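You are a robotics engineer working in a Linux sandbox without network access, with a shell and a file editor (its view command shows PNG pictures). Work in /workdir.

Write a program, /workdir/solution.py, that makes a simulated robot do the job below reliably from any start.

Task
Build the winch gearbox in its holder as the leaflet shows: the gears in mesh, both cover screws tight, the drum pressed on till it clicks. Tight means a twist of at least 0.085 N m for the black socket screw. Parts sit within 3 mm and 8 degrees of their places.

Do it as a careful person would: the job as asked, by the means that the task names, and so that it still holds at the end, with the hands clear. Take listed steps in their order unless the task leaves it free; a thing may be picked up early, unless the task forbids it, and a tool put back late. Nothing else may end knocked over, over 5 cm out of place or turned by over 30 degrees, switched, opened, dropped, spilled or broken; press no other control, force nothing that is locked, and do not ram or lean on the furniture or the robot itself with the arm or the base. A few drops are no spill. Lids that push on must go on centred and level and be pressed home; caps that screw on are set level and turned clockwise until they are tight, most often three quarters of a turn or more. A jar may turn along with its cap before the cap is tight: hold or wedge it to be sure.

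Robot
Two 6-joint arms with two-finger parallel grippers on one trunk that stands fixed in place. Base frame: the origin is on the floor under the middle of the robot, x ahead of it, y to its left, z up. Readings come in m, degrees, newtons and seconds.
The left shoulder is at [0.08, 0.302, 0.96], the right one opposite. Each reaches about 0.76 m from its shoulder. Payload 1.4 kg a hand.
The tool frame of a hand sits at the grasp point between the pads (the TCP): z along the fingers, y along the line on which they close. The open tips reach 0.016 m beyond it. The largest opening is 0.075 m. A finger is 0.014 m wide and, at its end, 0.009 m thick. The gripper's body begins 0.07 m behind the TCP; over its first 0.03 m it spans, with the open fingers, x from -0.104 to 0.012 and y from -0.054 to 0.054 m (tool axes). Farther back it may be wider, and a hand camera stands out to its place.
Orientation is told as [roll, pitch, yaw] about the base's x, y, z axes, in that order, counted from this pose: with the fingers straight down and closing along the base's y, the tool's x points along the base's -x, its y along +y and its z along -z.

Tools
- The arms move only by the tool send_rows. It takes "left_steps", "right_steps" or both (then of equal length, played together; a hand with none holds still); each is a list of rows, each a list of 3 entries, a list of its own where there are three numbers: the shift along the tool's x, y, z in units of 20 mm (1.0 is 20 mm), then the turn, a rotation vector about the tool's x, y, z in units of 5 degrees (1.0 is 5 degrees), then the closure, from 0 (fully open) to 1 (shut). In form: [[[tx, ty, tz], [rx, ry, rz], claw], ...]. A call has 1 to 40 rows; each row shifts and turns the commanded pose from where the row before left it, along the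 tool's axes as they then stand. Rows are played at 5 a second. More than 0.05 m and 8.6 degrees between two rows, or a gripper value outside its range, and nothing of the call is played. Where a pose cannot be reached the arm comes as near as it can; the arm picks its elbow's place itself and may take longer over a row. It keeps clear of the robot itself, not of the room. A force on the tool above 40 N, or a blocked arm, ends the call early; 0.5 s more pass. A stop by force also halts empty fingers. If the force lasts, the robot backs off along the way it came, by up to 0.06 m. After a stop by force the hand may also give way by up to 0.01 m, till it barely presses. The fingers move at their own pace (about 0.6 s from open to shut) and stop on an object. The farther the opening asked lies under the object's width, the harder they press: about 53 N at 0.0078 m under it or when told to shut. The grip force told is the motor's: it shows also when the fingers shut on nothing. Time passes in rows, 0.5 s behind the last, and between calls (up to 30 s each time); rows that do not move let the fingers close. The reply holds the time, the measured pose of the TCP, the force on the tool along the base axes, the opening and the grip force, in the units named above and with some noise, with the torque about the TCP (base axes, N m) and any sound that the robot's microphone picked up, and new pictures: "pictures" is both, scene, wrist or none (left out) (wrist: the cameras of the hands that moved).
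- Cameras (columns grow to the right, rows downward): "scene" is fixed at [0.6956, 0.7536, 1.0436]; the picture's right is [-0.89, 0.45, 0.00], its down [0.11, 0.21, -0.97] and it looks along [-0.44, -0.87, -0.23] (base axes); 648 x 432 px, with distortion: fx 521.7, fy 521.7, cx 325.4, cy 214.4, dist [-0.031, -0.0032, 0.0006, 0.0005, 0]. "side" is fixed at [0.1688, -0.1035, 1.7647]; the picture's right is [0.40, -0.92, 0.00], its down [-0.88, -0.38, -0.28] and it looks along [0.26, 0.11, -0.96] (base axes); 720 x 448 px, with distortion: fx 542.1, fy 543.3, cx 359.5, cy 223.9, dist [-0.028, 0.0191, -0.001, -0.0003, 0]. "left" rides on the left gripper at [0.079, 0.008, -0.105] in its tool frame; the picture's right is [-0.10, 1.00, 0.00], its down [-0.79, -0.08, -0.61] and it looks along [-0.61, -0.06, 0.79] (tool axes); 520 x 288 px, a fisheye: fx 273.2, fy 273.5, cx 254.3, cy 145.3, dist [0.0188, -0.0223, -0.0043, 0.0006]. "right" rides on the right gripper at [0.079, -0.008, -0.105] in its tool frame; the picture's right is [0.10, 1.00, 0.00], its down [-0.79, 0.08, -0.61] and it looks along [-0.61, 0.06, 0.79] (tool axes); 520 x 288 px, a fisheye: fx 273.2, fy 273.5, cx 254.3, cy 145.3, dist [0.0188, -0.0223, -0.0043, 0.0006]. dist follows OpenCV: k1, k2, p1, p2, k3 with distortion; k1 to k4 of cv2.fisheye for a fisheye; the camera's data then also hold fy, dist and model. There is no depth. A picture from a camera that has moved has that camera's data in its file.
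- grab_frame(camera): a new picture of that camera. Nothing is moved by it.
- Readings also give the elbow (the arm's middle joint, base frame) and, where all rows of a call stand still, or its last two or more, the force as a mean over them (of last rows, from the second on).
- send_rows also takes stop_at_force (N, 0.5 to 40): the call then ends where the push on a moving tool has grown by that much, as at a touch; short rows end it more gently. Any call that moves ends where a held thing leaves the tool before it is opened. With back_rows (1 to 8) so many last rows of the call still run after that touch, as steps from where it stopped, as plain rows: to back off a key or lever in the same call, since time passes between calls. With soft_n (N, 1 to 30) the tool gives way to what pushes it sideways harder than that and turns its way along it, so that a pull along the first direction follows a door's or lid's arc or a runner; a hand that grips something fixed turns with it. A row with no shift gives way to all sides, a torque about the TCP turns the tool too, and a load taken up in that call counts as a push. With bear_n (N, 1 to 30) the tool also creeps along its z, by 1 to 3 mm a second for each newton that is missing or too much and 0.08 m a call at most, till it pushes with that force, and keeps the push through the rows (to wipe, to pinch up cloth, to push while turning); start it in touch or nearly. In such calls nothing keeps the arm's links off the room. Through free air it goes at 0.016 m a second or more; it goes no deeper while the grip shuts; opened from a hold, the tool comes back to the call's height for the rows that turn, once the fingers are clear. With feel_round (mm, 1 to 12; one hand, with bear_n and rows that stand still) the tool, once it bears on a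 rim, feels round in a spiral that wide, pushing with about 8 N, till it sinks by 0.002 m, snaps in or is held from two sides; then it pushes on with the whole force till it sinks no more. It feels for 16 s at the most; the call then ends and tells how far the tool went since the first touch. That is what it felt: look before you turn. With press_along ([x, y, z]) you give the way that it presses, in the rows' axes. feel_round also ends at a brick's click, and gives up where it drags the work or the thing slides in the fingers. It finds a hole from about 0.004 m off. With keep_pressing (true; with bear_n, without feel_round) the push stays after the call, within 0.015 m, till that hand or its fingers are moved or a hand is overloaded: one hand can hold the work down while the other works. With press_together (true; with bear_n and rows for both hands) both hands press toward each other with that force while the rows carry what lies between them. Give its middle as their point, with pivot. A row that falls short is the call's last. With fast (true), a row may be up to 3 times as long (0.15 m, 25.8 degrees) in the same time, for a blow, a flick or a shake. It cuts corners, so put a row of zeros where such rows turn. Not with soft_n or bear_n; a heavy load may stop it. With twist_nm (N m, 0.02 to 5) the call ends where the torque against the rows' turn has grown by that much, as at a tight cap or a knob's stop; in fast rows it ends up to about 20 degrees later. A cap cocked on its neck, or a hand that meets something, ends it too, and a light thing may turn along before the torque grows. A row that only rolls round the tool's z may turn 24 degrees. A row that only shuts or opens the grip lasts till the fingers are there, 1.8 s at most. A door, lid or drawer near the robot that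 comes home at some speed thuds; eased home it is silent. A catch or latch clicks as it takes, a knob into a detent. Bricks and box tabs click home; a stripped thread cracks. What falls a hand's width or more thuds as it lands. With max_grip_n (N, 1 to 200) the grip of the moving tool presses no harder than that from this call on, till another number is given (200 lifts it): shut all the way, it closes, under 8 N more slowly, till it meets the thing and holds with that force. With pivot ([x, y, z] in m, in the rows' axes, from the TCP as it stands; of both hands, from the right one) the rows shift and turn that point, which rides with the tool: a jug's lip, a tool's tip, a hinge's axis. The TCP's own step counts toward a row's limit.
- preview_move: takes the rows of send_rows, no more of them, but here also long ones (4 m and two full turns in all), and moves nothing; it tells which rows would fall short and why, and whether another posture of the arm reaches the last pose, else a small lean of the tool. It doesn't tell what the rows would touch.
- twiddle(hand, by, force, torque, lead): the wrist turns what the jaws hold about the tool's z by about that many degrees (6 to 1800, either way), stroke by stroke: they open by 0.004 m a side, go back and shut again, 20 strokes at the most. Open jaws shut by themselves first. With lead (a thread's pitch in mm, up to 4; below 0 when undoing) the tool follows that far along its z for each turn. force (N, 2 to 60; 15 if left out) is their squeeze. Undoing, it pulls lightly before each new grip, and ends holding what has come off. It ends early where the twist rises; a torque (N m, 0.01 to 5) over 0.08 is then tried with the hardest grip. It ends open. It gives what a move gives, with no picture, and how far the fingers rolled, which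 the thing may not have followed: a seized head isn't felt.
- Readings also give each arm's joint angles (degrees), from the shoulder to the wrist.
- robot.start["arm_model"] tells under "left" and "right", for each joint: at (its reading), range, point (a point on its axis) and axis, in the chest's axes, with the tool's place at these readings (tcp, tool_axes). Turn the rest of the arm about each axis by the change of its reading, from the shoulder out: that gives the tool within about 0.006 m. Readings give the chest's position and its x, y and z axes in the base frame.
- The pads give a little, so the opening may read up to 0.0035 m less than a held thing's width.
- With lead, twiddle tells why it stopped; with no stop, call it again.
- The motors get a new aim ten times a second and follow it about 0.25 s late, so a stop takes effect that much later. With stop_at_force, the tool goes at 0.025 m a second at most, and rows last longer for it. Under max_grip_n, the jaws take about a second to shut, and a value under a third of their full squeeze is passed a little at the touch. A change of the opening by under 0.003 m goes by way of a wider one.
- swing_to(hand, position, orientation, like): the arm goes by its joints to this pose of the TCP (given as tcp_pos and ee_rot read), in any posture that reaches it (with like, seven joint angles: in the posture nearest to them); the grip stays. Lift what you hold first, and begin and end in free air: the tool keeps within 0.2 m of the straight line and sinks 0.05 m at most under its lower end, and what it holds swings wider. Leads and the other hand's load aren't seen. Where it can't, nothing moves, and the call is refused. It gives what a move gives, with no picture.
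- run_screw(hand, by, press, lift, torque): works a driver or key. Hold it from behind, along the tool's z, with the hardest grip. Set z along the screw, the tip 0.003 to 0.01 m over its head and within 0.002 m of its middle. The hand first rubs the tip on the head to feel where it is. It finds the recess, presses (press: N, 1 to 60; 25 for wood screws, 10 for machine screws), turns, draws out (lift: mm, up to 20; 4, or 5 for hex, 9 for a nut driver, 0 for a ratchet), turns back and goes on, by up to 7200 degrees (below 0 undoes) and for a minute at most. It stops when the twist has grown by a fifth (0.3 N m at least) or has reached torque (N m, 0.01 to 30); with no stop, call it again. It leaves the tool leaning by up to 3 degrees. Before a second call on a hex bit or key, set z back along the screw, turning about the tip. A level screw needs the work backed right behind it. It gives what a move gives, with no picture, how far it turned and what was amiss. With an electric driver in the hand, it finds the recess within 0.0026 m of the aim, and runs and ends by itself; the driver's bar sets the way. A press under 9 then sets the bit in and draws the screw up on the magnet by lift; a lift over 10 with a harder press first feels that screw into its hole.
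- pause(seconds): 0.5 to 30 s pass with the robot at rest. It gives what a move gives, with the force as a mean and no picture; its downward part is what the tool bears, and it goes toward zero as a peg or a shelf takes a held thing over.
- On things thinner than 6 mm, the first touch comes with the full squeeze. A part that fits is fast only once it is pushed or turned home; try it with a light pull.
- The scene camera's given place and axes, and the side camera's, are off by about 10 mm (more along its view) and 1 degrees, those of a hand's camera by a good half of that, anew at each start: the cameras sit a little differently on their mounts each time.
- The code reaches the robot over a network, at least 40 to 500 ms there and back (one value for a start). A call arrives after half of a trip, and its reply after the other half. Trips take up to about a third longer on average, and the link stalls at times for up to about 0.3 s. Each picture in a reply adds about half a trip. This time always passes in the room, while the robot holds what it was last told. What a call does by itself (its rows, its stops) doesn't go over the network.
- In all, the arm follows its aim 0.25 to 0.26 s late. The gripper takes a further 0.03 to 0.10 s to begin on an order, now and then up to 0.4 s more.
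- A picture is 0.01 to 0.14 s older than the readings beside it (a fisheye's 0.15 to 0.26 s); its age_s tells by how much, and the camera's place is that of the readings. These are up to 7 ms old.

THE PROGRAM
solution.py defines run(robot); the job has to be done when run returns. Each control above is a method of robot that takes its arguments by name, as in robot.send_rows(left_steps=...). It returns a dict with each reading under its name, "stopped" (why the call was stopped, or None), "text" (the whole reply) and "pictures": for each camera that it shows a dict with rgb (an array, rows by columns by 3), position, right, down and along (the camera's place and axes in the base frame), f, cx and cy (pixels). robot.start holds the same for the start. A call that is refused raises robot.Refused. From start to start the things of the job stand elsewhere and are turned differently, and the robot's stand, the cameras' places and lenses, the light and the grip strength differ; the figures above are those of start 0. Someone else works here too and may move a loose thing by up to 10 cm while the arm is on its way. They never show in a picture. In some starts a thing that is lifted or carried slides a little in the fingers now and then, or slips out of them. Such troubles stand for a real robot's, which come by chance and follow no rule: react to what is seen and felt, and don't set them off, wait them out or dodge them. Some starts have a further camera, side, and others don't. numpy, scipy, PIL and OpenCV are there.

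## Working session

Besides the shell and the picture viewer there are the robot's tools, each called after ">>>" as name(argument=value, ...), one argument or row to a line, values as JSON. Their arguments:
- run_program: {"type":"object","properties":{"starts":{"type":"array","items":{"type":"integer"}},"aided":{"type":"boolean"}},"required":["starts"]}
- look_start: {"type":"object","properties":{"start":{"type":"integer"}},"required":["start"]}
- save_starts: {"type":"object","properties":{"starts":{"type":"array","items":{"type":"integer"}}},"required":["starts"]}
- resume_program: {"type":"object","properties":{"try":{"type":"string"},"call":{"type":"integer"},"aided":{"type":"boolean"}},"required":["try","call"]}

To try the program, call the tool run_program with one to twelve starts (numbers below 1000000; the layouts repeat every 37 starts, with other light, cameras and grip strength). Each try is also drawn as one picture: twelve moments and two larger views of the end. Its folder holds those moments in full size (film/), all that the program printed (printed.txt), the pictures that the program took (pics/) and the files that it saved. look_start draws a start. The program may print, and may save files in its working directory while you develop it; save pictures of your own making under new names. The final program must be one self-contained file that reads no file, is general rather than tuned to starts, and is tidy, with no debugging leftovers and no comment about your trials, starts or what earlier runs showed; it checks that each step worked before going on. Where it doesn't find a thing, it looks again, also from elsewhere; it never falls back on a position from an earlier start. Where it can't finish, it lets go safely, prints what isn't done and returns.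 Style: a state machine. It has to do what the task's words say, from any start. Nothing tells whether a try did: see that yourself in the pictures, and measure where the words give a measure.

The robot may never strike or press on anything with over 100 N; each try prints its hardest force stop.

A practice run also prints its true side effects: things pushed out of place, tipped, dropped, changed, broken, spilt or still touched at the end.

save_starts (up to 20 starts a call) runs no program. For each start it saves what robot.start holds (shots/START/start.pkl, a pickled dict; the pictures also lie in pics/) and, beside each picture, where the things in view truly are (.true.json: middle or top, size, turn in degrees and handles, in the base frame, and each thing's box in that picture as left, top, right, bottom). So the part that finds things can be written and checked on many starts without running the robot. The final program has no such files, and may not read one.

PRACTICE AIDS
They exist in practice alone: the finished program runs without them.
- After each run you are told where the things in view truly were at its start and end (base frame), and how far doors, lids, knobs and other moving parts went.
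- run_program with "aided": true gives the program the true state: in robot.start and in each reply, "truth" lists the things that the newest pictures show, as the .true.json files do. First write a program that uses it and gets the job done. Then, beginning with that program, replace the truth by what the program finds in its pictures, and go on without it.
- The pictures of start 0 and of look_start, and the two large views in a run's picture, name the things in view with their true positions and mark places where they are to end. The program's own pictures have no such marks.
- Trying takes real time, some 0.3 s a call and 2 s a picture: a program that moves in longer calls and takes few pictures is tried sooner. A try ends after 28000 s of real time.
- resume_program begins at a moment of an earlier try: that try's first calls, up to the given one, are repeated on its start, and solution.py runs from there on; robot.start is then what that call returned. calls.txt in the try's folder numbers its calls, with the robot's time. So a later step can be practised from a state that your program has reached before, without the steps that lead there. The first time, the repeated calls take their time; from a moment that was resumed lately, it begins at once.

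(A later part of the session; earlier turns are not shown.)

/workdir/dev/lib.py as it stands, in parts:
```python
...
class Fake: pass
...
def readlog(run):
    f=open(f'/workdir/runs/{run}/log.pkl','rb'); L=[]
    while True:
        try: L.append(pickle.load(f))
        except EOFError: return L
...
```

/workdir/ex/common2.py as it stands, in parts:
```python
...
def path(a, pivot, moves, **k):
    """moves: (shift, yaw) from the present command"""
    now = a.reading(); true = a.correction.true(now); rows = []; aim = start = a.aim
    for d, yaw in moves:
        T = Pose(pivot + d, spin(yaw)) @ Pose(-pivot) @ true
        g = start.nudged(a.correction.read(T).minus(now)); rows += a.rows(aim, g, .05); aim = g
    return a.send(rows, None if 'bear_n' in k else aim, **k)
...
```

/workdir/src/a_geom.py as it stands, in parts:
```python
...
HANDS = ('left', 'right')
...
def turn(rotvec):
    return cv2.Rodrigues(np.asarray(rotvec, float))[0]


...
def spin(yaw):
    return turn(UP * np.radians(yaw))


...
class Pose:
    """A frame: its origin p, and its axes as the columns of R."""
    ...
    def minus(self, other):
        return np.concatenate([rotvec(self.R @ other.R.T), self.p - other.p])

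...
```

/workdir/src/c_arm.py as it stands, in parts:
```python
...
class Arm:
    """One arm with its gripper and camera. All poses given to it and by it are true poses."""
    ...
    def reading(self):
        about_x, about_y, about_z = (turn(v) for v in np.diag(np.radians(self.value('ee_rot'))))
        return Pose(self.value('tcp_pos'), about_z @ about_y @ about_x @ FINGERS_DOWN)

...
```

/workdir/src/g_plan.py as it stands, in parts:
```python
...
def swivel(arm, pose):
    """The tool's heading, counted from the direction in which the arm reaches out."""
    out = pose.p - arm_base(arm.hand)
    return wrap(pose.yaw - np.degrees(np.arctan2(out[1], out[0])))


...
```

```bash
cd /workdir; cut -c1-200 runs/028_start2/log.txt | grep -v "travel move" | awk '$1>=75' | grep -v "see_case\|trim\|grip move\|grip set_op" | head -150
```

```text
  75  165.5    STOP stopped in row 5 (left hand): the force on the tool changed by as much as was asked; the c
  75  165.5          sink shift 5 [320.9 -51.8 749.8] F [ 0. -1.  0.] w 15.60 
  76  166.8          let_go set_opening 2 [320.2 -51.5 749.6] F [ 2. -3.  1.] w 23.70 
  76  166.8 == inspect bush
  77  168.3          rise move 4 [320.  -51.3 794.3] F [ 1.  0. -1.] w 23.70 
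  78  168.3       inspect [320.6 -51.3 748.5] d [-0.6  0.1  0.   0.2  0.2 -3.5] share 0.60  ([0.331, -0.041, 0.755], 0, 118.0)
  78  168.3 == choose bush
  78  168.3    plan bush [457.1 226.1 740. ] left (-84, 0, 0) 31.00 goal [417. 123. 740.] -69 ASIDE 3.28
  78  168.3 == approach bush
  80  178.2       see_thing [457.8 226.2 740. ] d [ 0.   0.   0.   0.2 -0.5 -0. ] share 0.74  ([0.467, 0.236, 0.747], 0, -67.0)
  80  178.2 == grip bush
  84  184.6       see_thing [457.4 226.4 740. ] d [ 0.   0.   0.  -0.1 -0.2  0. ] share 0.68  ([0.467, 0.236, 0.747], 0, -67.0)
  86  186.3       see_held [457.9 225.9 740. ] d [ 0.1  0.1  0.   0.  -0.5 -0. ] share 0.63  ([0.468, 0.236, 0.747], 0, -67.0)
  86  186.3 == carry bush
  87  191.3 == set_down bush
  88  191.3       see_held [415.  121.6 754.3] d [-1.4 -0.5  0.  -0.1 -0.1  0.2] share 0.73  ([0.424, 0.132, 0.761], 0, -52.0)
  89  193.3          poise move 4 [416.7 121.7 744. ] F [ 1. -1.  0.] w 15.70 
  93  197.5          sink shift 4 [416.3 122.8 740. ] F [-2.  1.  5.] w 15.70 
  94  198.8          let_go set_opening 2 [415.9 123.7 738.3] F [-3.  1.  2.] w 24.10 
  94  198.8 == choose bush
  94  198.8    plan bush [416.3 122.8 740. ] right (48, 20, 0) 31.00 goal [320.5 -81.5 748. ] 72 step 8.22
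  94  198.8 == approach bush
  97  210.6       see_thing [415.2 123.9 740. ] d [ 0.   0.   0.   0.1  0.3 -0. ] share 0.62  ([0.425, 0.134, 0.747], 0, -52.0)
  97  210.6 == grip bush
 101  214.3       see_thing [415.1 123.6 740. ] d [ 0.   0.   0.  -0.1 -0.1 -0. ] share 0.47  ([0.425, 0.134, 0.747], 0, -52.0)
 105  218.0       see_held [415.5 126.9 740. ] d [-0.2  0.2  0.   2.5  2.6  0. ] share 0.43  ([0.425, 0.136, 0.748], 1, -52.0)
 105  218.0 == carry bush
 107  222.2       see_held [319.2 -84.1 767.6] d [ 0.7 -0.3  0.  -0.  -0.   0.5] share 0.50  ([0.329, -0.075, 0.775], 1, -28.0)
 107  222.2 == twist_in bush
 108  224.2          poise move 4 [321.1 -83.4 756.8] F [-0.  0.  2.] w 15.00 
 112  228.3          twist_in shift 4 [319.9 -81.8 755.7] F [-2. -1.  4.] w 15.30 
 113  230.6          twist_in wiggle 8 [321.8 -80.9 752. ] F [-2. -1.  0.] w 15.30 
 113  230.6 == seat bush
 114  232.4    STOP stopped in row 5 (right hand): the force on the tool changed by as much as was asked; the 
 114  232.4          sink shift 5 [320.7 -81.3 748.7] F [0. 1. 2.] w 15.30 
 115  233.7          let_go set_opening 2 [320.8 -81.3 748.8] F [0. 0. 1.] w 24.30 
 115  233.7 == inspect bush
 116  235.2          rise move 4 [319.7 -84.6 800.8] F [ 0.  0. -3.] w 24.30 
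 117  235.2       inspect [320.1 -82.3 747.8] d [-0.6 -0.   0.  -0.3  0.1 -4.2] share 0.57  ([0.33, -0.073, 0.755], 0, -28.0)
 117  235.2 == choose short shaft
 117  235.2    plan short shaft [499.4 156.2 748. ] left (12, 0, 0) 20.00 goal [320.4 -22.4 747.5] -84 step 8.65
 117  235.2 == approach short shaft
 120  247.1 == grip short shaft
 127  253.6       see_held [499.6 155.1 748. ] d [-0.   0.  -0.   0.3  0.   0. ] share 0.36  ([0.509, 0.165, 0.77], 1, -92.0)
 127  253.6 == carry short shaft
 129  260.9       see_held [317.1 -24.1 765.6] d [-0.7  0.1  0.  -0.2 -0.1 -5.5] share 0.75  ([0.327, -0.014, 0.792], 1, 173.0)
 129  260.9 == thread short shaft
 130  262.5          poise move 2 [319.5 -22.6 762.4] F [ 0. -1.  0.] w 4.70 
 134  267.2          sink shift 7 [320.2 -21.9 757. ] F [-1.  0.  4.] w 4.70 
 134  267.2 == seat short shaft
 135  268.9    STOP stopped in row 5 (left hand): the force on the tool changed by as much as was asked; the c
 135  268.9          sink shift 9 [319.6 -22.7 757.4] F [ 0. -1.  2.] w 4.70 
 136  270.2          poise move 3 [321.  -22.1 758.9] F [ 1. -1. -1.] w 4.70 
 140  274.8    STOP stopped in row 6 (left hand): the force on the tool changed by as much as was asked; the c
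 140  274.8          sink shift 10 [319.5 -21.  757.5] F [-0.  2.  1.] w 4.70 
 141  276.1          poise move 3 [321.3 -23.1 760.4] F [-2.  3.  0.] w 4.70 
 145  281.7          sink shift 11 [319.8 -21.  745.3] F [-0.  0.  2.] w 4.70 
 146  283.0          let_go set_opening 2 [319.9 -20.3 743.8] F [-1.  1.  0.] w 13.80 
 146  283.0 == inspect short shaft
 147  284.5          rise move 4 [320.4 -20.5 818.9] F [ 2. -3. -2.] w 13.80 
 148  284.5       inspect [320.  -22.  749.4] d [ 0.6 -0.8  0.  -0.4  0.  -2.1] share 0.49  ([0.329, -0.011, 0.769], 0, 173.0)
 148  284.5 == choose short shaft
 148  284.5    plan short shaft [498.3 122.2 748. ] left (36, 0, 0) 20.00 goal [320.3 -52.1 747.5] -48 step 9.90
 148  284.5 == approach short shaft
 150  293.5 == grip short shaft
 157  299.9       see_held [496.3 119.4 748. ] d [-0.1 -0.  -0.  -1.8 -0.9 -0. ] share 0.29  ([0.509, 0.13, 0.772], 1, -93.0)
 157  299.9 == carry short shaft
 159  306.4       see_held [320.6 -52.  767.3] d [ 0.3  0.3  0.  -0.1  0.1 -5.8] share 0.40  ([0.332, -0.045, 0.797], 1, -176.0)
 159  306.4 == thread short shaft
 160  308.0          poise move 2 [320.4 -50.4 761.7] F [ 3. -4. -1.] w 4.40 
 164  313.2          sink shift 9 [321.  -53.  755.9] F [0. 0. 2.] w 4.40 
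 164  313.2 == seat short shaft
 165  314.7    STOP stopped in row 4 (left hand): the force on the tool changed by as much as was asked; the c
 165  314.7          sink shift 8 [320.9 -53.  754.2] F [0. 1. 1.] w 4.40 
 166  316.0          poise move 3 [319.2 -51.5 755.2] F [ 4. -3. -2.] w 4.40 
 170  320.6    STOP stopped in row 6 (left hand): the force on the tool changed by as much as was asked; the c
 170  320.6          sink shift 8 [319.7 -51.  754.6] F [-1.  1. -0.] w 4.40 
 171  321.9          poise move 3 [320.8 -53.3 757.8] F [-3.  3.  1.] w 4.40 
 175  326.8    STOP stopped in row 8 (left hand): the force on the tool changed by as much as was asked; the c
 175  326.8          sink shift 9 [320.2 -53.4 754.5] F [-1.  1.  0.] w 4.40 
 176  328.1          poise move 3 [320.4 -51.7 754.8] F [ 1. -1.  1.] w 4.40 
 180  333.8    STOP stopped in row 9 (left hand): the force on the tool changed by as much as was asked; the c
 180  333.8          sink shift 9 [320.9 -52.5 754.5] F [-2.  3.  2.] w 4.40 
 181  335.1          poise move 3 [320.3 -52.7 755.5] F [-1.  0. -0.] w 4.40 
 185  339.2          let_go set_opening 2 [320.3 -51.8 756.7] F [ 3. -4. -1.] w 13.50 
 185  339.2 == inspect short shaft
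 186  340.5          rise move 3 [321.3 -53.7 832.9] F [-0.  0. -3.] w 13.50 
 187  340.5       inspect [320.5 -52.  748.1] d [-0.5 -0.1  0.   0.2  0.2 -3.4] share 0.27  ([0.331, -0.046, 0.783], 0, -177.0)
 187  340.5 == choose long shaft
 187  340.5    plan long shaft [497.2  88.3 748. ] left (-96, 0, 0) 20.00 goal [320.3 -82.2 747.5] -96 step 9.61
 187  340.5 == approach long shaft
 189  346.5 == grip long shaft
 196  353.2       see_held [497.8  86.4 748. ] d [ 0.7 -0.1 -0.  -0.4 -0.9 -0. ] share 0.58  ([0.508, 0.097, 0.777], 1, -92.0)
 196  353.2 == carry long shaft
 198  357.0       see_held [319.1 -82.3 761.8] d [ 0.8 -0.2 -0.   0.2  0.2 -9.9] share 0.82  ([0.329, -0.072, 0.801], 0, -92.0)
 198  357.0 == thread long shaft
 199  358.7          poise move 3 [320.  -79.6 761.4] F [ 0. -1. -1.] w 4.10 
 203  363.8    STOP stopped in row 8 (left hand): the force on the tool changed by as much as was asked; the c
 203  363.8          sink shift 8 [320.4 -83.  755.7] F [ 3. -3. -0.] w 4.10 
 203  363.8 == seat long shaft
 204  366.1    STOP stopped in row 8 (left hand): the force on the tool changed by as much as was asked; the c
 204  366.1          sink shift 8 [320.7 -84.1 751.8] F [-2.  3.  0.] w 4.10 
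 205  367.4          poise move 3 [319.9 -80.  752.5] F [ 1.  0. -1.] w 4.10 
 209  371.9    STOP stopped in row 6 (left hand): the force on the tool changed by as much as was asked; the c
 209  371.9          sink shift 7 [320.  -80.8 752.1] F [-2.  3.  0.] w 4.10 
 210  373.3          poise move 3 [321.1 -84.  754.8] F [-5.  6.  0.] w 4.10 
 214  378.4    STOP stopped in row 8 (left hand): the force on the tool changed by as much as was asked; the c
 214  378.4          sink shift 8 [319.5 -81.1 752. ] F [-3.  4. -0.] w 4.10 
 215  379.7          poise move 3 [320.4 -83.3 753.9] F [-2.  6.  0.] w 4.10 
 219  384.4          sink shift 7 [318.8 -79.7 750.4] F [ 2. -4. 12.] w 4.10 
 220  386.1          sink shift 5 [318.8 -79.2 749.3] F [-1.  1. 15.] w 4.10 
 221  387.7          sink shift 4 [318.8 -78.7 748.1] F [-1. -2. 22.] w 4.10 
 222  389.0          let_go set_opening 2 [320.1 -79.1 735.7] F [-0. -1.  5.] w 13.00 
 222  389.0 == inspect long shaft
 223  390.5          rise move 4 [319.6 -78.3 831.3] F [ 3. -5. -1.] w 13.00 
 224  390.5       inspect [320.2 -81.9 749.2] d [ 0.2  1.   0.  -0.1  0.  -2.3] share 0.53  ([0.329, -0.092, 0.779], 52, -93.0)
 224  390.5 == choose spacer
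 224  390.5    plan spacer [326.1 167.6 740. ] right (60, 20, 0) 25.00 goal [320.3 -81.9 761.5] 12 step 8.33
 224  390.5 == approach spacer
 227  403.5       see_thing [325.8 166.8 740. ] d [ 0.   0.   0.  -0.2 -0.5 -0. ] share 0.70  ([0.336, 0.177, 0.744], 0, 119.0)
 227  403.5 == grip spacer
 230  406.6       see_thing [326.  166.7 740. ] d [ 0.   0.   0.  -0.2 -0.5 -0. ] share 0.68  ([0.336, 0.177, 0.744], 0, 119.0)
 234  410.2       see_held [325.8 166.9 740. ] d [ 0.  -0.   0.  -0.3 -0.9 -0. ] share 0.37  ([0.336, 0.177, 0.745], 0, 121.0)
 234  410.2 == carry spacer
 236  414.9       see_held [319.9 -82.3 809.9] d [ 0.1 -0.3  0.  -0.1 -0.  -7.5] share 0.32  ([0.33, -0.072, 0.822], 0, 74.0)
 236  414.9       see_target [320.3 -81.7 749.2] d [-0.1  0.1 -0.  -0.   0.1  0. ] share 0.26  ([0.33, -0.072, 0.822], 0, 74.0)
 236  414.9 == thread spacer
 237  416.5          poise move 2 [320.9 -83.5 809.4] F [-2. -0.  1.] w 8.70 
 241  421.5          sink shift 8 [320.6 -81.5 797.7] F [1. 1. 1.] w 8.70 
 241  421.5 == seat spacer
 242  427.6          sink shift 27 [323.8 -77.8 759.4] F [-0.  1.  3.] w 8.70 
 243  429.1          let_go set_opening 2 [321.8 -79.5 758. ] F [-1. -1.  2.] w 17.90 
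 243  429.1 == inspect spacer
 244  430.6          rise move 4 [319.6 -79.3 805.3] F [ 2.  1. -1.] w 17.90 
 245  430.6       inspect [320.3 -82.  764. ] d [-0.1  0.2 -0.   0.  -0.2 -1.5] share 0.28  ([0.346, -0.061, 0.761], 90, 125.0)
 245  430.6 == take_again spacer
 246  433.3          take_again move 8 [316.7 -82.6 783.2] F [-0.  0.  2.] w 17.90 
 250  437.3          take_again set_opening 2 [318.9 -80.8 783.9] F [-1. -2.  0.] w 0.00 
 250  437.3 !! TROUBLE the fingers stand 0 mm apart on the spacer
 250  437.3 == recover spacer
 251  438.6          recover set_opening 2 [318.9 -80.8 784. ] F [-0. -0.  0.] w 25.20 
 251  438.6 == search spacer
 257  454.2    case [320.2 -59.8 740. ] 0.04 block [496.7  71.3 740. ] cover [ 399 -238  750] drum [ 525 -224  740] screw [323  86 740] screw [212 -84 740] pinion [277 128 740] blue gear [ 239 -161  7
 257  454.2 == recover spacer
 257  454.2 ## SKIP STEP
 258  456.4          recover set_opening 2 [318.5 -82.9 876.8] F [-1. -1. -1.] w 50.00 
 258  456.4 == choose orange gear
 258  456.4    plan orange gear [ 241.7 -270.8  740. ] right (48, 0, 0) 32.00 goal [320.2 -51.8 761.5] 84 step 9.46
 258  456.4 == approach orange gear
 260  460.5       see_thing [ 241.6 -270.3  740. ] d [ 0.   0.   0.  -0.1  0.5 -0. ] share 0.25  ([0.342, -0.275, 0.749], 0, 29.0)
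```

```bash
cd /workdir && ls runs/028_start2/my_* | sed 's/.*my_//' | tr '\n' ' '; cat mont.py; python3 mont.py v/m.png 4 1 runs/028_start2/my_01[2-9]*.png runs/028_start2/my_02[0-4]*.png
```

```text
0037_0.png 0041_1.png 0045_2.png 0047_3.png 0057_4.png 0059_5.png 0062_6.png 0066_7.png 0068_8.png 0078_9.png 0080_10.png 0084_11.png 0086_12.png 0088_13.png 0097_14.png 0101_15.png 0105_16.png 0107_17.png 0117_18.png 0127_19.png 0129_20.png 0148_21.png 0157_22.png 0159_23.png 0187_24.png 0196_25.png 0198_26.png 0224_27.png 0227_28.png 0230_29.png 0234_30.png 0236_31.png 0236_32.png 0245_33.png 0260_34.png 0269_35.png 0272_36.png 0275_37.png 0277_38.png 0277_39.png 0303_40.png 0329_41.png 0331_42.png 0334_43.png 0338_44.png 0340_45.png 0340_46.png 0368_47.png 0382_48.png 0386_49.png 0389_50.png 0392_51.png 0394_52.png 0394_53.png 0419_54.png 0432_55.png 0441_56.png 0450_57.png 0454_58.png import sys
from PIL import Image, ImageDraw
def mont(files,out,cols,scale=1.0,labels=None):
    ims=[Image.open(f).convert('RGB') if isinstance(f,str) else f for f in files]
    ims=[i.resize((int(i.width*scale),int(i.height*scale)),Image.LANCZOS) for i in ims]
    w=max(i.width for i in ims);h=max(i.height for i in ims)
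    rows=(len(ims)+cols-1)//cols
    M=Image.new('RGB',(w*cols,h*rows))
    for k,i in enumerate(ims):
        d=ImageDraw.Draw(i); d.text((3,3),labels[k] if labels else (files[k][-34:] if isinstance(files[k],str) else str(k)),fill=(255,255,0))
        M.paste(i,((k%cols)*w,(k//cols)*h))
    M.save(out)
if __name__=='__main__':
    mont(sys.argv[4:],sys.argv[1],int(sys.argv[2]),float(sys.argv[3]))
```

View /workdir/v/m.png

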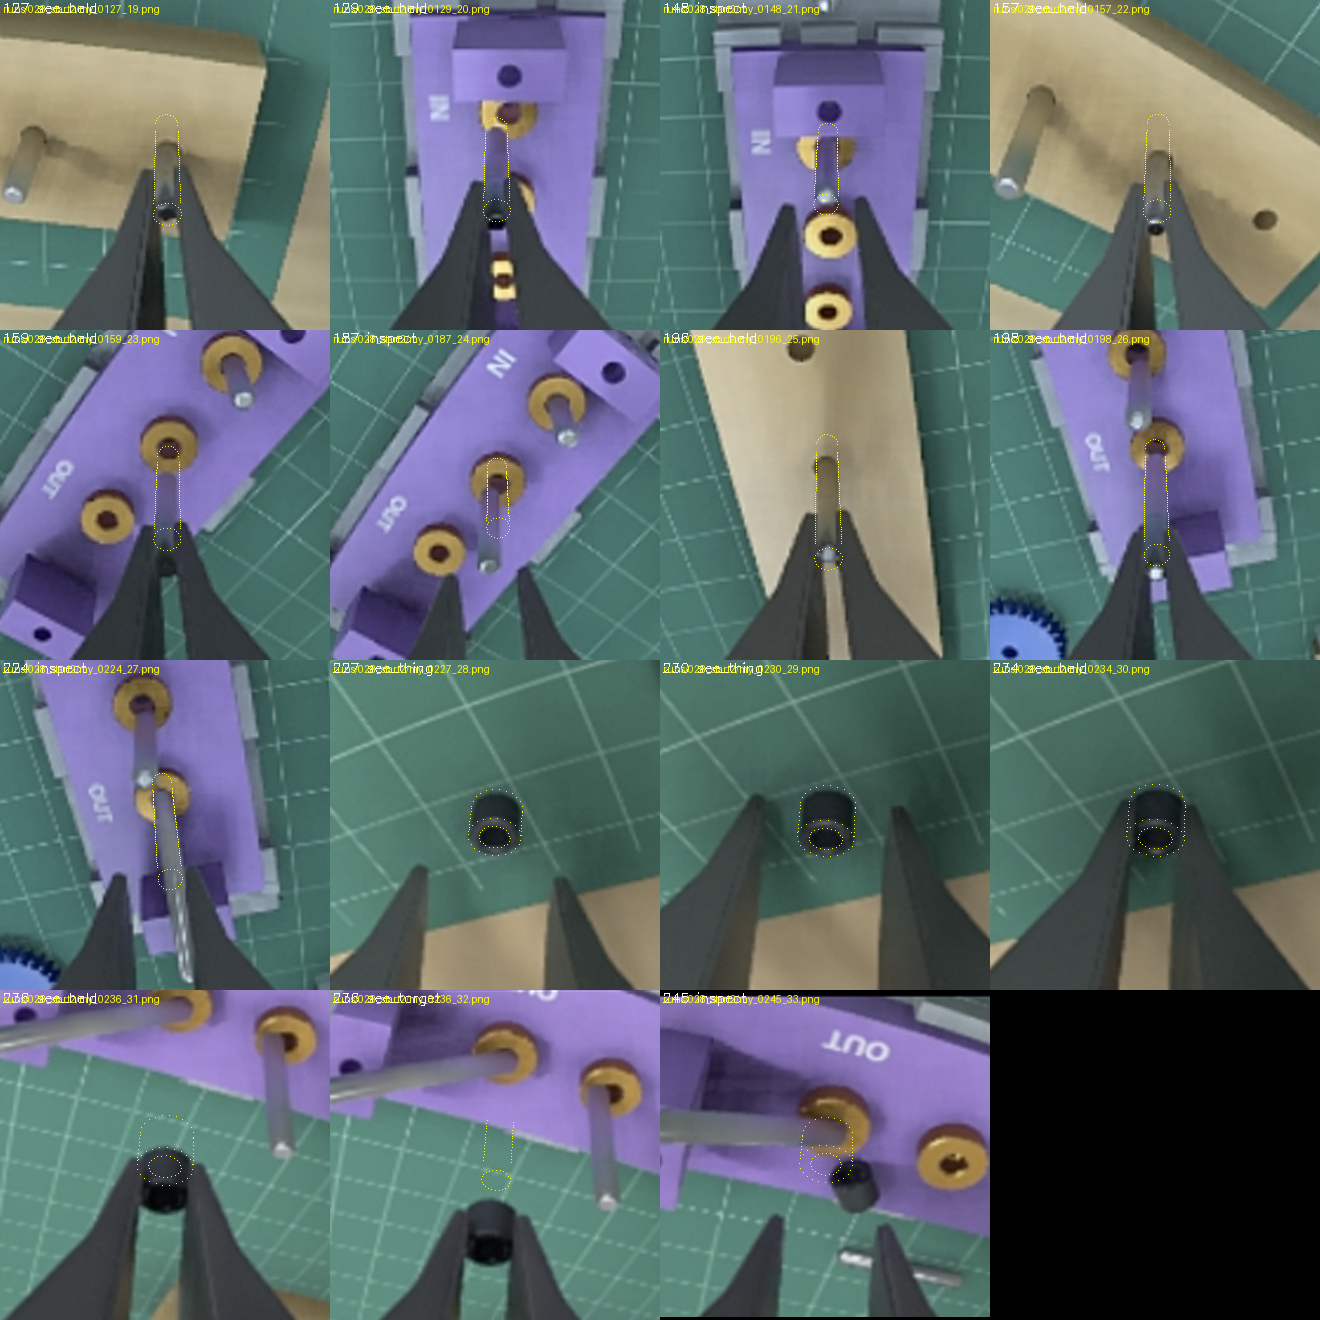

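```bash
cd /workdir && cut -c1-170 runs/028_start2/log.txt | awk '$1>=150 && $1<=157' ; echo; cut -c1-170 runs/028_start29/log.txt | grep -v "travel move" | awk '$1>=30' | grep -v "see_case\|trim\|grip move\|grip set_op\|STOP\|poise\|rise\|== [agci]\|== seat\|let_go" | head -190
```

```text
 150  293.5 == grip short shaft
 151  295.6          grip move 5 [497.7 122.  798. ] F [-2.  0.  1.] w 20.40 
 152  296.5          trim 1 miss [ 0.2  0.2 -0.3  0.1  0.3  0.4]
 155  298.6          trim 2 miss [ 0.2 -0.1  0.1 -0.1 -0.1 -2.2]
 156  299.9          grip set_opening 2 [499.3 121.2 796.3] F [-5.  2.  0.] w 4.50 
 157  299.9       see_held [496.3 119.4 748. ] d [-0.1 -0.  -0.  -1.8 -0.9 -0. ] share 0.29  ([0.509, 0.13, 0.772], 1, -93.0)
 157  299.9 == carry short shaft

  34   76.7    case [340.3   0.3 740. ] 0.05 block [565.5  69.8 740. ] cover [ 435 -155  750] long shaft [566  87 748] short shaft [566 155 748] short shaft [566 121 748]
  34   76.7    plan bush [ 259.1 -122.1  740. ] left (-84, 0, 0) 31.00 goal [340.2  38.3 748. ] -84 step 7.65
  37  116.0       see_thing [ 258.9 -123.8  740. ] d [ 0.   0.   0.   0.   0.1 -0. ] share 0.59  ([0.249, -0.124, 0.747], 0, -145.0)
  41  119.4       see_thing [ 259.2 -123.8  740. ] d [ 0.   0.   0.   0.5 -0.3 -0. ] share 0.42  ([0.249, -0.124, 0.747], 0, -145.0)
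  44  122.0       see_held [ 259.7 -124.   740. ] d [-0.7 -0.1  0.   0.1 -1.3  0. ] share 0.42  ([0.249, -0.124, 0.747], 0, -145.0)
  46  125.9       see_held [340.   38.7 769.1] d [ 0.2  0.  -0.  -0.   0.   0.1] share 0.42  ([0.33, 0.038, 0.776], 1, -145.0)
  46  125.9 == twist_in bush
  51  131.9          twist_in shift 4 [339.6  38.4 754.5] F [-2.  2.  1.] w 15.50 
  52  134.2          twist_in wiggle 8 [340.3  38.5 753.8] F [-3.  2.  5.] w 15.50 
  53  136.5          twist_in wiggle 8 [340.4  39.4 753.5] F [-3.  2.  9.] w 15.50 
  54  138.8          twist_in wiggle 8 [340.4  39.2 753.6] F [-1.  0.  8.] w 15.50 
  55  141.1          twist_in wiggle 8 [340.4  39.6 753.3] F [ 1. -4. 14.] w 15.50 
  56  142.8          twist_in move 5 [341.9  39.  759.1] F [ 2. -3. -2.] w 15.50 
  57  142.8       see_held [341.9  39.5 753.1] d [-0.4 -0.  -0.  -0.1  0.1 -5. ] share 0.22  ([0.332, 0.039, 0.765], 1, -146.0)
  62  148.5          twist_in shift 4 [340.2  38.4 754.4] F [0. 0. 2.] w 15.50 
  63  151.1          twist_in wiggle 8 [339.2  38.4 750.6] F [ 1. -1. -0.] w 15.50 
  64  152.6          sink shift 4 [339.8  38.9 746.2] F [-0.  0.  1.] w 15.50 
  67  155.4       inspect [340.3  38.6 749.2] d [ 0.  -0.   0.   0.1  0.  -2.8] share 0.27  ([0.331, 0.039, 0.755], 0, -145.0)
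  67  155.4    plan bush [486.4  17.5 740. ] left (-144, 0, 0) 31.00 goal [340.3   8.6 748. ] -60 step 9.09
  69  161.2       see_thing [487.7  18.8 740. ] d [ 0.   0.   0.   0.2 -0.2 -0. ] share 0.49  ([0.477, 0.018, 0.747], 0, 180.0)
  72  164.4       see_thing [487.7  18.8 740. ] d [ 0.   0.   0.  -0.2 -0.2  0. ] share 0.45  ([0.477, 0.018, 0.747], 0, 180.0)
  74  166.2       see_held [487.5  19.1 740. ] d [-0.6  0.8  0.  -1.2 -1.1  0. ] share 0.48  ([0.477, 0.019, 0.747], 0, 178.0)
  76  171.3       see_held [342.7  10.9 768.9] d [-0.2 -0.2  0.  -0.2 -0.1  0.2] share 0.41  ([0.332, 0.011, 0.776], 1, -98.0)
  76  171.3 == twist_in bush
  81  177.3          twist_in shift 4 [339.6   9.5 755. ] F [-1.  1.  3.] w 15.40 
  82  179.6          twist_in wiggle 8 [339.8  10.2 754.4] F [-0.  1.  6.] w 15.40 
  83  181.9          twist_in wiggle 8 [339.8  10.2 754.1] F [-0.  1.  6.] w 15.40 
  84  184.2          twist_in wiggle 8 [339.5  10.3 753.6] F [-3.  2.  9.] w 15.40 
  85  186.5          twist_in wiggle 8 [339.3  10.1 753.5] F [-2.  2. 10.] w 15.40 
  86  188.2          twist_in move 5 [341.2   9.2 759.3] F [ 3. -4. -2.] w 15.40 
  87  188.2       see_held [340.6   8.7 757.9] d [ 0.2  0.1  0.   0.   0.  -0.2] share 0.48  ([0.33, 0.008, 0.765], 1, -99.0)
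  92  193.8          twist_in shift 4 [340.3   8.2 756.3] F [-1.  1.  0.] w 15.40 
  93  196.2          twist_in wiggle 8 [339.2   7.5 752.1] F [ 2. -2. -1.] w 15.40 
  94  197.9          sink shift 5 [339.4   7.9 748.4] F [-1.  1.  3.] w 15.40 
  97  200.6       inspect [340.2   8.3 747.7] d [-0.2  0.1 -0.   0.1  0.  -4.3] share 0.64  ([0.33, 0.008, 0.755], 0, -100.0)
  97  200.6    plan bush [445.6 283.7 740. ] left (-72, 0, 0) 31.00 goal [340.1 -21.7 748. ] 36 step 6.45
  99  205.9       see_thing [445.5 283.4 740. ] d [ 0.   0.   0.   0.1 -0.4  0. ] share 0.70  ([0.435, 0.283, 0.747], 0, -115.0)
 102  211.4       see_thing [445.6 283.7 740. ] d [ 0.   0.   0.  -0.1  0.4 -0. ] share 0.56  ([0.435, 0.283, 0.747], 0, -115.0)
 106  214.9       see_held [446.3 283.4 740. ] d [-0.3 -0.1  0.   0.1 -0.4 -0. ] share 0.42  ([0.436, 0.283, 0.747], 0, -115.0)
 108  222.3       see_held [341.2 -21.6 768.8] d [-0.   0.1  0.   0.2 -0.1 -0.3] share 0.41  ([0.331, -0.022, 0.776], 0, -7.0)
 108  222.3 == twist_in bush
 113  228.2          twist_in shift 4 [339.9 -21.9 753.9] F [-1. -0.  2.] w 15.20 
 114  230.5          twist_in wiggle 8 [339.2 -23.2 753.8] F [ 2. -2.  6.] w 15.20 
 115  232.9          twist_in wiggle 8 [337.6 -23.8 753.1] F [ 1. -2. 10.] w 15.20 
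 116  235.2          twist_in wiggle 8 [337.5 -24.  753.2] F [ 3. -1.  9.] w 15.20 
 117  237.7          twist_in wiggle 8 [337.3 -24.  752.8] F [-2.  2.  8.] w 15.20 
 118  238.8          sink shift 6 [337.2 -23.6 753.9] F [-0.  1.  3.] w 15.20 
 123  244.9          sink shift 8 [339.1 -21.7 755.5] F [1. 0. 2.] w 15.20 
 128  251.2          sink shift 9 [339.4 -22.1 755.3] F [ 3. -1.  2.] w 15.20 
 133  257.8          sink shift 9 [339.7 -22.6 755.3] F [ 1. -0.  3.] w 15.20 
 140  264.3       inspect [339.6 -21.9 745.6] d [-0.2 -0.2  0.  -0.2  0.1 -6.4] share 0.09  ([0.328, -0.023, 0.759], 29, -8.0)
 140  264.3    plan short shaft [565.9 154.8 748. ] left (84, 0, 0) 20.00 goal [339.7  38.  747.5] -84 step 7.93
 148  275.3       see_held [566.4 155.  748. ] d [ 0.1  0.  -0.  -0.  -0.4 -0. ] share 0.21  ([0.556, 0.154, 0.769], 0, -89.0)
 151  286.7       see_held [340.4  39.1 765.9] d [-0.  -0.2 -0.   0.1  0.2 -8.2] share 0.34  ([0.33, 0.039, 0.796], 0, 103.0)
 151  286.7 == thread short shaft
 156  292.7          sink shift 6 [339.9  37.6 754.6] F [-0.  1.  2.] w 4.50 
 157  294.7          sink shift 7 [340.4  37.7 745.1] F [-1.  1.  1.] w 4.50 
 160  297.7       inspect [339.9  37.7 755.8] d [ 0.2  0.2 -0.   0.2 -0.1  4.3] share 0.57  ([0.33, 0.038, 0.769], 0, 103.0)
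 160  297.7 == take_again short shaft
 161  300.2          take_again move 7 [340.4  35.6 803.1] F [0. 1. 1.] w 13.40 
 165  304.1          take_again set_opening 2 [340.   36.6 802. ] F [-0.  1. -0.] w 4.30 
 166  305.8          sink shift 8 [339.9  38.1 755.6] F [ 1. -2.  2.] w 4.30 
 171  311.8          sink shift 10 [340.   37.9 755.7] F [ 1. -1.  3.] w 4.30 
 176  318.1          sink shift 9 [340.2  38.2 755.6] F [ 1. -1.  3.] w 4.30 
 181  324.4          sink shift 9 [339.8  37.8 755.4] F [-2.  2.  2.] w 4.30 
 188  330.8       inspect [340.   38.  751.9] d [ 0.3 -0.5  0.   0.2 -0.   0.4] share 0.49  ([0.33, 0.038, 0.769], 0, 102.0)
 188  330.8 == take_again short shaft
 189  333.7          take_again move 9 [340.3  36.6 799.6] F [ 0. -0.  2.] w 13.30 
 193  337.7          take_again set_opening 2 [339.3  36.5 797.6] F [-1.  1.  0.] w 4.40 
 194  339.5          sink shift 6 [340.5  38.5 751.7] F [-1.  1.  2.] w 4.40 
 198  344.5          sink shift 7 [339.3  38.4 751.8] F [ 1. -0.  3.] w 4.40 
 203  350.6          sink shift 7 [339.8  38.1 750.7] F [-2.  2.  8.] w 4.40 
 204  352.6          sink shift 5 [340.5  38.7 751.5] F [ 2. -3.  5.] w 4.40 
 209  358.5          sink shift 7 [339.6  37.4 750.7] F [-1. -0.  9.] w 4.40 
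 210  360.2          sink shift 5 [340.1  38.8 749.4] F [-1. -1. 18.] w 4.40 
 211  361.7          sink shift 4 [339.3  40.9 747.9] F [-0. -2. 26.] w 4.40 
 214  364.4       inspect [340.   38.1 749.5] d [-0.1  0.6 -0.   0.1 -0.  -2. ] share 0.39  ([0.33, 0.038, 0.769], 0, 102.0)
 214  364.4    plan short shaft [565.8 120.8 748. ] left (84, 0, 0) 20.00 goal [339.9   8.1 747.5] -48 step 9.20
 222  380.5       see_held [566.1 121.2 748. ] d [ 0.2 -0.1 -0.  -0.7 -0.4 -0. ] share 0.15  ([0.556, 0.12, 0.77], 0, -89.0)
 224  388.7       see_held [339.6   7.3 764.5] d [-0.1 -0.1  0.  -0.3 -0.  -6.9] share 0.28  ([0.329, 0.008, 0.793], 0, 140.0)
 224  388.7 == thread short shaft
 229  395.1          sink shift 7 [341.5   6.8 754.2] F [-0.  0.  2.] w 4.40 
 230  396.8          sink shift 7 [340.9   7.1 755.1] F [-4.  4.  0.] w 4.40 
 235  403.2          sink shift 9 [339.6   6.8 747.3] F [0. 1. 2.] w 4.40 
 238  405.8       inspect [340.    8.4 749.1] d [-0.5  0.7  0.   0.1  0.1 -2.4] share 0.40  ([0.33, 0.009, 0.769], 0, 139.0)
 238  405.8    plan long shaft [565.6  86.8 748. ] left (-144, 0, 0) 20.00 goal [339.9 -21.8 747.5] -48 step 8.88
 248  419.2       see_held [564.9  85.8 748. ] d [ 0.1 -0.1 -0.  -0.6 -0.4  0. ] share 0.67  ([0.556, 0.086, 0.777], 0, -91.0)
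 250  424.9       see_held [341.9 -19.7 769.4] d [ 0.2 -0.1 -0.  -0.1  0.1 -5.3] share 0.54  ([0.331, -0.019, 0.804], 1, 5.0)
 250  424.9 == thread long shaft
 255  430.5          sink shift 7 [340.  -19.6 761.8] F [ 1. -1.  0.] w 4.40 
 256  430.5       see_held [339.4 -18.  761.5] d [ 0.5  0.1 -0.  -0.8  1.1 -0. ] share 0.46  ([0.329, -0.018, 0.796], 1, 5.0)
 261  436.4          sink shift 8 [339.5 -21.9 762.2] F [ 0. -1.  1.] w 4.40 
 262  436.4       see_held [339.5 -21.5 761.5] d [ 0.2  0.1 -0.  -0.5  0.6 -0. ] share 0.59  ([0.33, -0.021, 0.796], 1, 5.0)
 267  442.5          sink shift 8 [341.3 -23.  762.5] F [-1.  1.  2.] w 4.40 
 268  442.5       see_held [343.4 -23.1 761.5] d [ 0.1  0.   0.   1.  -1.1  0. ] share 0.52  ([0.332, -0.022, 0.797], 1, 5.0)
 273  448.9          sink shift 8 [339.8 -22.2 761.1] F [-0.  0. -0.] w 4.40 
 274  448.9       see_held [340.1 -21.  761.5] d [-0.7 -0.7  0.  -0.4  0.6 -0. ] share 0.62  ([0.33, -0.02, 0.796], 1, 5.0)
 279  455.1          sink shift 7 [337.4 -19.5 760.1] F [-1.  1. -0.] w 4.40 
 280  455.1       see_held [337.9 -19.8 761.5] d [-0.2 -0.2  0.   0.5 -0.6  0. ] share 0.64  ([0.327, -0.019, 0.795], 0, 5.0)
 284  460.7          sink shift 8 [340.5 -21.5 755.6] F [-2.  2.  2.] w 4.40 
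 285  463.0          sink shift 8 [340.6 -21.2 744.5] F [-0. -1.  1.] w 4.40 
 288  465.6       inspect [340.  -21.7 747.4] d [-0.3  1.2  0.   0.1  0.1 -4.1] share 0.55  ([0.33, -0.021, 0.777], 0, 6.0)
 288  465.6    plan spacer [264.1 115.7 740. ] left (-60, 0, 0) 25.00 goal [340.  -21.8 761.5] -24 step 8.35
 290  470.4       see_thing [268.2 107.2 740. ] d [ 0.   0.   0.   0.9 -0.3  0. ] share 0.28  ([0.253, 0.269, 0.744], 0, -53.0)
 290  470.4    plan spacer [268.2 107.2 740. ] left (-48, 0, 0) 25.00 goal [340.  -21.8 761.5] -24 step 8.35
 292  473.6       see_thing [268.1 108.2 740. ] d [ 0.   0.   0.   0.3 -0.1 -0. ] share 0.35  ([0.253, 0.269, 0.744], 0, -53.0)
 295  476.6       see_thing [267.9 107.8 740. ] d [ 0.   0.   0.  -0.  -0.4  0. ] share 0.28  ([0.253, 0.269, 0.744], 0, -53.0)
 298  480.1 !! TROUBLE the fingers stand 0 mm apart on the spacer
 298  480.1 == recover spacer
 299  481.4          recover set_opening 2 [269.4 106.6 757.7] F [ 1. -1. -1.] w 25.30 heard: thud
 299  481.4 == search spacer
 305  496.2    case [339.9   0.2 740. ] 0.09 block [565.5  69.8 740. ] cover [ 435 -155  750] drum [427  32 740] screw [264 266 740] screw [274 -90 740] pinion [511 166 7
 305  496.2 == recover spacer
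 305  496.2 ## SKIP STEP
 306  498.2          recover set_opening 2 [268.  108.  880.3] F [-0. -1. -1.] w 50.00 
 306  498.2    plan orange gear [341.4 147.2 740. ] left (-24, 0, 0) 32.00 goal [339.9   8.2 761.5] -84 step 9.13
 308  501.9       see_thing [341.2 146.4 740. ] d [ 0.   0.   0.   0.1 -1.3  0. ] share 0.26  ([0.331, 0.147, 0.749], 0, -96.0)
 311  504.8       see_thing [340.6 147.6 740. ] d [ 0.   0.   0.  -0.6  0.1  0. ] share 0.25  ([0.331, 0.147, 0.749], 0, -96.0)
 315  508.3       see_held [340.9 148.3 740. ] d [-0.1 -0.1 -0.  -0.4  0.4 -0. ] share 0.26  ([0.331, 0.148, 0.749], 1, -96.0)
 317  513.9       see_held [339.5   9.4 818.3] d [-0.1 -0.1 -0.  -0.1  0.1  1.6] share 0.34  ([0.329, 0.008, 0.826], 1, -156.0)
 317  513.9       see_target [340.3   8.2 749.1] d [-0.1  1.5  0.   0.4  0.1  0. ] share 0.37  ([0.329, 0.008, 0.826], 1, -156.0)
 317  513.9 == thread orange gear
 322  520.9          sink shift 7 [342.    8.5 792.2] F [-2.  1.  1.] w 15.30 
 323  520.9       see_held [342.4   9.  790.5] d [ 1.2  0.1 -0.   0.1 -0.6  0. ] share 0.27  ([0.332, 0.008, 0.8], 1, -156.0)
 328  527.1          sink shift 7 [341.8   8.8 790.5] F [ 2. -3.  2.] w 15.30 
 329  527.1       see_held [342.5   9.4 790.5] d [ 1.   0.  -0.  -0.1  0.1  0. ] share 0.35  ([0.332, 0.009, 0.8], 1, -156.0)
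 333  532.8          sink shift 8 [340.8   9.4 790.4] F [-3.  3.  1.] w 15.30 
 334  532.8       see_held [341.5  10.3 790.5] d [-0.2 -0.1 -0.  -0.  -0.2  0. ] share 0.28  ([0.331, 0.01, 0.8], 1, -156.0)
 339  539.2          sink shift 7 [341.7   7.7 786.5] F [ 1. -0.  1.] w 15.30 
 340  540.5          sink shift 3 [341.    8.1 782.4] F [ 0. -0.  1.] w 15.30 
 341  544.8          sink shift 17 [341.2   8.9 762.5] F [-3.  3.  1.] w 15.30 
 344  547.4       inspect [339.8   8.3 763.7] d [-0.5  0.5 -0.  -0.2  0.1 -1.8] share 0.30  ([0.331, 0.009, 0.771], 0, -156.0)
 344  547.4 !! TROUBLE no way was found to take the pinion
 344  547.4 == recover pinion
 344  547.4 ## SKIP STEP
 345  561.5          recover set_opening 2 [343.6   8.3 810.2] F [ 2. -2. -1.] w 50.60 
 345  561.5    plan blue gear [250.8   4.5 740. ] right (72, 5, 0) 62.00 goal [340.  -21.8 770.5] 72 step 10.02
 348  572.7       see_thing [249.1   5.1 740. ] d [ 0.   0.   0.  -0.1 -0.5  0. ] share 0.35  ([0.239, 0.005, 0.744], 0, -77.0)
 352  576.6       see_thing [248.9   5.4 740. ] d [ 0.   0.   0.  -0.4 -0.3  0. ] share 0.28  ([0.239, 0.005, 0.744], 0, -77.0)
 356  580.2       see_held [249.    6.4 740. ] d [ 0.  -0.  -0.   0.2  0.9  0. ] share 0.32  ([0.239, 0.006, 0.745], 0, -77.0)
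 358  583.8       see_held [341.4 -23.5 832.4] d [-0.3  0.1 -0.  -0.1 -0.   0. ] share 0.26  ([0.332, -0.024, 0.837], 1, -78.0)
 358  583.8       see_target [340.  -21.8 747.4] d [ 0.2  0.3 -0.   0.1 -0.  -0. ] share 0.29  ([0.332, -0.024, 0.837], 1, -78.0)
 358  583.8 == thread blue gear
 363  591.5          sink shift 8 [340.1 -21.9 798.4] F [-0.  0.  2.] w 46.20 
 364  596.8          sink shift 21 [340.5 -22.  770.3] F [1. 0. 2.] w 46.20 
 367  599.7       inspect [339.7 -21.8 768.1] d [-0.8  0.1  0.  -0.1 -0.  -6.4] share 0.31  ([0.331, -0.022, 0.774], 7, -77.0)
 367  599.7    plan cover [ 435.3 -155.2  750. ] right (90, 0, 0) 68.00 goal [339.9   0.2 782. ] 90 step 10.02
 369  603.8       see_thing [ 435.3 -155.1  750. ] d [ 0.   0.   0.1 -0.1  0.1 -0. ] share 0.62  ([0.425, -0.155, 0.753], 0, -90.0)
 373  607.8       see_thing [ 435.3 -155.1  750. ] d [-0.  -0.  -0.1  0.1  0.  -0. ] share 0.68  ([0.425, -0.155, 0.753], 0, -90.0)
 375  610.0       see_held [ 436.3 -154.9  750. ] d [ 0.1 -0.1 -0.1 -0.2 -0.1 -0. ] share 0.62  ([0.426, -0.155, 0.753], 0, -90.0)
 377  614.0       see_held [337.3   1.4 813.8] d [ 0.3  0.  -0.  -0.1  0.2 -0.6] share 0.70  ([0.327, 0.001, 0.817], 1, -89.0)
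 377  614.0 == thread cover
 382  620.4          sink shift 7 [340.2  -0.5 799.8] F [-0. -0.  0.] w 52.90 
 383  623.4          sink shift 12 [340.9   0.4 782.3] F [-2. -2.  3.] w 52.90 
 384  624.8          sink shift 3 [340.6   0.7 782.1] F [2. 2. 2.] w 52.90 
 387  627.5       inspect [340.2  -0.1 787.1] d [-0.5  0.2  0.1  0.2 -0.2  1.1] share 0.62  ([0.331, 0.0, 0.785], 0, -90.0)
 387  627.5 == take_again cover
 388  629.8          take_again move 6 [339.5   0.  805.8] F [-0. -0.  1.] w 60.90 
 392  634.1          take_again set_opening 2 [341.1   1.2 803.3] F [0. 0. 1.] w 3.20 
 392  634.1 !! TROUBLE the fingers stand 3 mm apart on the cover
 392  634.1 == recover cover
 393  635.6          recover set_opening 2 [341.1   1.  803.3] F [-1. -1.  1.] w 68.70 
 393  635.6 == search cover
 399  651.9    case [340.    0.2 740. ] 0.05 block [565.5  69.8 740. ] drum [427  32 740] screw [264 266 740] screw [274 -90 740] pinion [511 166 740]
 399  651.9 == recover cover
 399  651.9 ## SKIP STEP
 400  658.5          recover set_opening 2 [339.8   0.8 877.5] F [-0. -0. -0.] w 50.20 
 400  658.5 !! TROUBLE no way was found to take the screw
 400  658.5 == recover screw
 400  658.5 ## SKIP STEP
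 401  689.6          recover set_opening 2 [339.9   1.1 877.3] F [-0. -0.  0.] w 50.20 
 401  689.6 == finish screw
```

```bash
cd /workdir && cat > dev/t_cmd.py <<'E'
from lib import *
def track(run):
    L=readlog(run); r=Fake(); r.start=L[0][2]; A={h:Arm(r,h) for h in HANDS}; out=[]
    for i,(n,k,o) in enumerate(L[1:],1):
        for h in HANDS:
            if n=='send_rows' and h+'_steps' in k:
                a=A[h]; before=a.reading(); a0=a.aim; aim=a.aim
                for t,rv,c in k[h+'_steps']: aim=aim@Pose(np.array(t)*.02,turn(np.radians(np.array(rv)*5)))
                a.reply=o; now=a.reading()
                stop=o['stopped'] or 'out of reach' in o['text']
                a.aim=now if stop else aim
                B=spin(-swivel(a,Pose(now.p)))
                out.append(dict(i=i,h=h,rows=len(k[h+'_steps']),dcmd=(aim.p-a0.p)@B*1e3,dact=(now.p-before.p)@B*1e3,err=(now.p-aim.p)@B*1e3,stop=bool(stop),F=np.array(o[h+'_wrist_force'])@B,t=o['t'],opts=[x for x in k if 'steps' not in x],rot=np.degrees(now.minus(aim)[:3])@B))
    return out
if __name__=='__main__':
    np.set_printoptions(precision=1,suppress=True,floatmode='fixed',sign=' ')
    for d in track(sys.argv[1]):
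        if int(sys.argv[2])<=d['i']<=int(sys.argv[3]): print(d['i'],d['h'][0],d['rows'],'cmd',d['dcmd'],'act',d['dact'],'err',d['err'],'F',d['F'],'STOP'*d['stop'])
E
cd dev; python3 t_cmd.py 028_start29 249 286; python3 - <<'E'
import sys; sys.path.insert(0,'.')
from lib import *
L=readlog('028_start29'); print(L[255][2]['text'])
E
```

```text
249 l 22 cmd [ -58.3 -244.5   25.7] act [ -58.1 -243.3   29.2] err [-1.0  1.3 -0.3] F [ 1.3  0.6  0.6] 
251 l 2 cmd [ 0.4 -0.4 -3.6] act [-0.1 -0.2 -3.4] err [-1.5  1.5 -0.1] F [-3.3  0.9 -0.6] 
252 l 1 cmd [ 0.3 -1.1 -1.7] act [ 0.7 -1.1 -1.7] err [-1.1  1.4 -0.0] F [-0.4  0.5  1.2] 
253 l 1 cmd [-0.3 -0.2 -0.4] act [ 0.0  0.0  0.0] err [-0.8  1.6  0.3] F [ 0.5  0.4  1.3] 
254 l 1 cmd [-0.3 -0.2 -0.4] act [ 0.3  0.0 -0.9] err [-0.2  1.9 -0.2] F [-3.4  0.1  0.3] 
255 l 7 cmd [  0.0   0.0 -10.2] act [-1.9  1.0 -1.8] err [-2.1  2.9  8.2] F [ 1.5  0.3  0.2] STOP
257 l 3 cmd [ 2.2 -0.7  2.3] act [ 3.3 -1.8  1.1] err [ 1.1 -1.1 -1.2] F [ 2.2 -0.2 -0.1] 
258 l 1 cmd [-0.8  0.9  0.9] act [-0.8  1.1  0.0] err [ 1.1 -0.9 -2.1] F [ 7.1 -0.2 -0.9] 
259 l 1 cmd [-0.2  0.0  0.9] act [-1.0  0.4  1.5] err [ 0.3 -0.6 -1.5] F [ 4.4 -0.2 -1.4] 
260 l 1 cmd [ 0.6 -0.3 -0.3] act [ 1.3 -0.4  0.6] err [ 1.1 -0.7 -0.6] F [-3.2  0.6 -1.3] 
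261 l 8 cmd [  0.0  -0.0 -11.5] act [-1.0 -0.1 -2.7] err [ 0.1 -0.8  8.2] F [ 0.7 -0.2  0.9] STOP
263 l 3 cmd [ 0.7  0.6  2.3] act [ 1.9 -0.4  2.9] err [ 1.1 -1.0  0.6] F [-3.3 -0.2 -0.8] 
264 l 1 cmd [-0.9  0.8 -0.5] act [-1.3  0.7 -1.2] err [ 0.7 -1.0 -0.1] F [ 4.8 -0.8  0.5] 
265 l 1 cmd [ 0.2  0.2  0.5] act [-0.3 -0.0 -0.2] err [ 0.2 -1.2 -0.8] F [ 2.2 -0.4 -0.5] 
266 l 1 cmd [ 0.4  0.2  0.6] act [ 1.6  0.0  1.5] err [ 1.4 -1.4  0.0] F [-3.0  0.3 -0.3] 
267 l 8 cmd [  0.0   0.0 -11.3] act [ 0.5  0.3 -2.2] err [ 1.8 -1.2  9.1] F [-1.1  0.1  1.8] STOP
269 l 3 cmd [-2.5 -0.8  2.3] act [-3.1 -0.1  1.0] err [-0.6  0.6 -1.3] F [ 4.4 -0.0 -0.9] 
270 l 1 cmd [ 0.5 -0.5  1.1] act [-0.1 -0.2  0.2] err [-1.2  0.9 -2.2] F [ 0.8  0.1 -0.3] 
271 l 1 cmd [ 0.5 -0.3  0.9] act [ 0.1 -0.6  1.5] err [-1.7  0.7 -1.6] F [ 5.4  1.1 -0.5] 
272 l 1 cmd [ 0.5  0.1 -0.3] act [ 0.4  0.7 -0.1] err [-1.7  1.3 -1.4] F [-0.6 -0.2 -1.6] 
273 l 8 cmd [  0.1   0.0 -10.8] act [-0.3 -0.9 -3.2] err [-2.1  0.3  6.3] F [-0.4 -0.0 -0.1] STOP
275 l 3 cmd [ 0.9  0.4  2.3] act [ 3.5  0.9  3.0] err [ 2.6  0.5  0.7] F [-7.0 -0.0 -0.4] 
276 l 1 cmd [-2.1 -0.4 -0.6] act [-2.4 -0.4 -1.8] err [ 2.2  0.5 -0.5] F [ 3.3  0.4 -0.4] 
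277 l 1 cmd [-0.1 -0.1  0.9] act [-0.1  0.1  0.0] err [ 2.3  0.6 -1.4] F [ 3.7  0.2 -0.3] 
278 l 1 cmd [-0.1 -0.1  0.9] act [-0.6 -0.1  0.5] err [ 1.7  0.6 -1.8] F [ 4.8 -0.2 -0.7] 
279 l 7 cmd [  0.0   0.0 -10.0] act [-1.9 -0.3 -3.3] err [-0.2  0.4  4.9] F [-1.0 -0.2 -0.5] STOP
281 l 3 cmd [ 3.0  1.5  2.4] act [ 5.1  0.7  3.5] err [ 2.2 -0.8  1.1] F [-4.3  0.7 -0.4] 
282 l 1 cmd [-1.7  0.7 -0.9] act [-2.5  0.5 -2.1] err [ 1.4 -1.0 -0.2] F [ 6.6  0.4 -0.7] 
283 l 1 cmd [ 0.2  0.3  0.8] act [ 0.1  0.2  1.2] err [ 1.2 -1.1  0.2] F [-5.3  0.0 -0.8] 
284 l 8 cmd [  0.0  -0.0 -10.7] act [ 0.3  0.2 -8.6] err [ 1.5 -0.9  2.3] F [-3.2  0.1  1.7] 
285 l 8 cmd [ -0.0  -0.0 -11.3] act [ -0.2   0.3 -11.3] err [ 1.3 -0.5  2.3] F [ 0.2 -0.7  0.6] 
286 l 2 cmd [ 0.0  0.0  0.0] act [ 0.3 -0.5 -1.3] err [ 1.6 -1.0  1.0] F [-4.0 -0.2 -0.3] 
t: 430.5
left_tcp_pos: [0.3266, -0.0209, 0.8298]
left_ee_rot: [-2.3, 0.6, -44.0]
left_wrist_force: [1.2, -0.9, 0.2]
left_wrist_torque: [0.01, 0.02, 0.0]
left_gripper_width: 0.0044
left_gripper_force: 57.8
left_joint angles: [48.8, 48.9, 0.0, 69.7, 61.9, 87.6, 4.9]
left_elbow: [0.2029, 0.1351, 1.1342]
right_tcp_pos: [0.2296, -0.4349, 0.9524]
right_ee_rot: [-0.9, -1.1, 4.0]
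right_wrist_force: [0.0, 0.2, 0.1]
right_wrist_torque: [-0.02, 0.03, -0.01]
right_gripper_width: 0.0752
right_gripper_force: 0.1
right_joint angles: [-31.6, -5.6, 0.0, 116.0, 68.2, 90.1, -35.6]
right_elbow: [0.0572, -0.2968, 1.2221]
left joints allow a turn about the tool's z of: [120.0, -110.0]
chest position: [-0.0, 0.0001, 0.9599]
chest axes: [[1.0, 0.0, 0.0], [0.0, 1.0, 0.0], [0.0, 0.0, 1.0]]
stopped in row 5 (left hand): the force on the tool changed by as much as was asked; the commanded pose now lies on the row's line, as far along as the tool got
```

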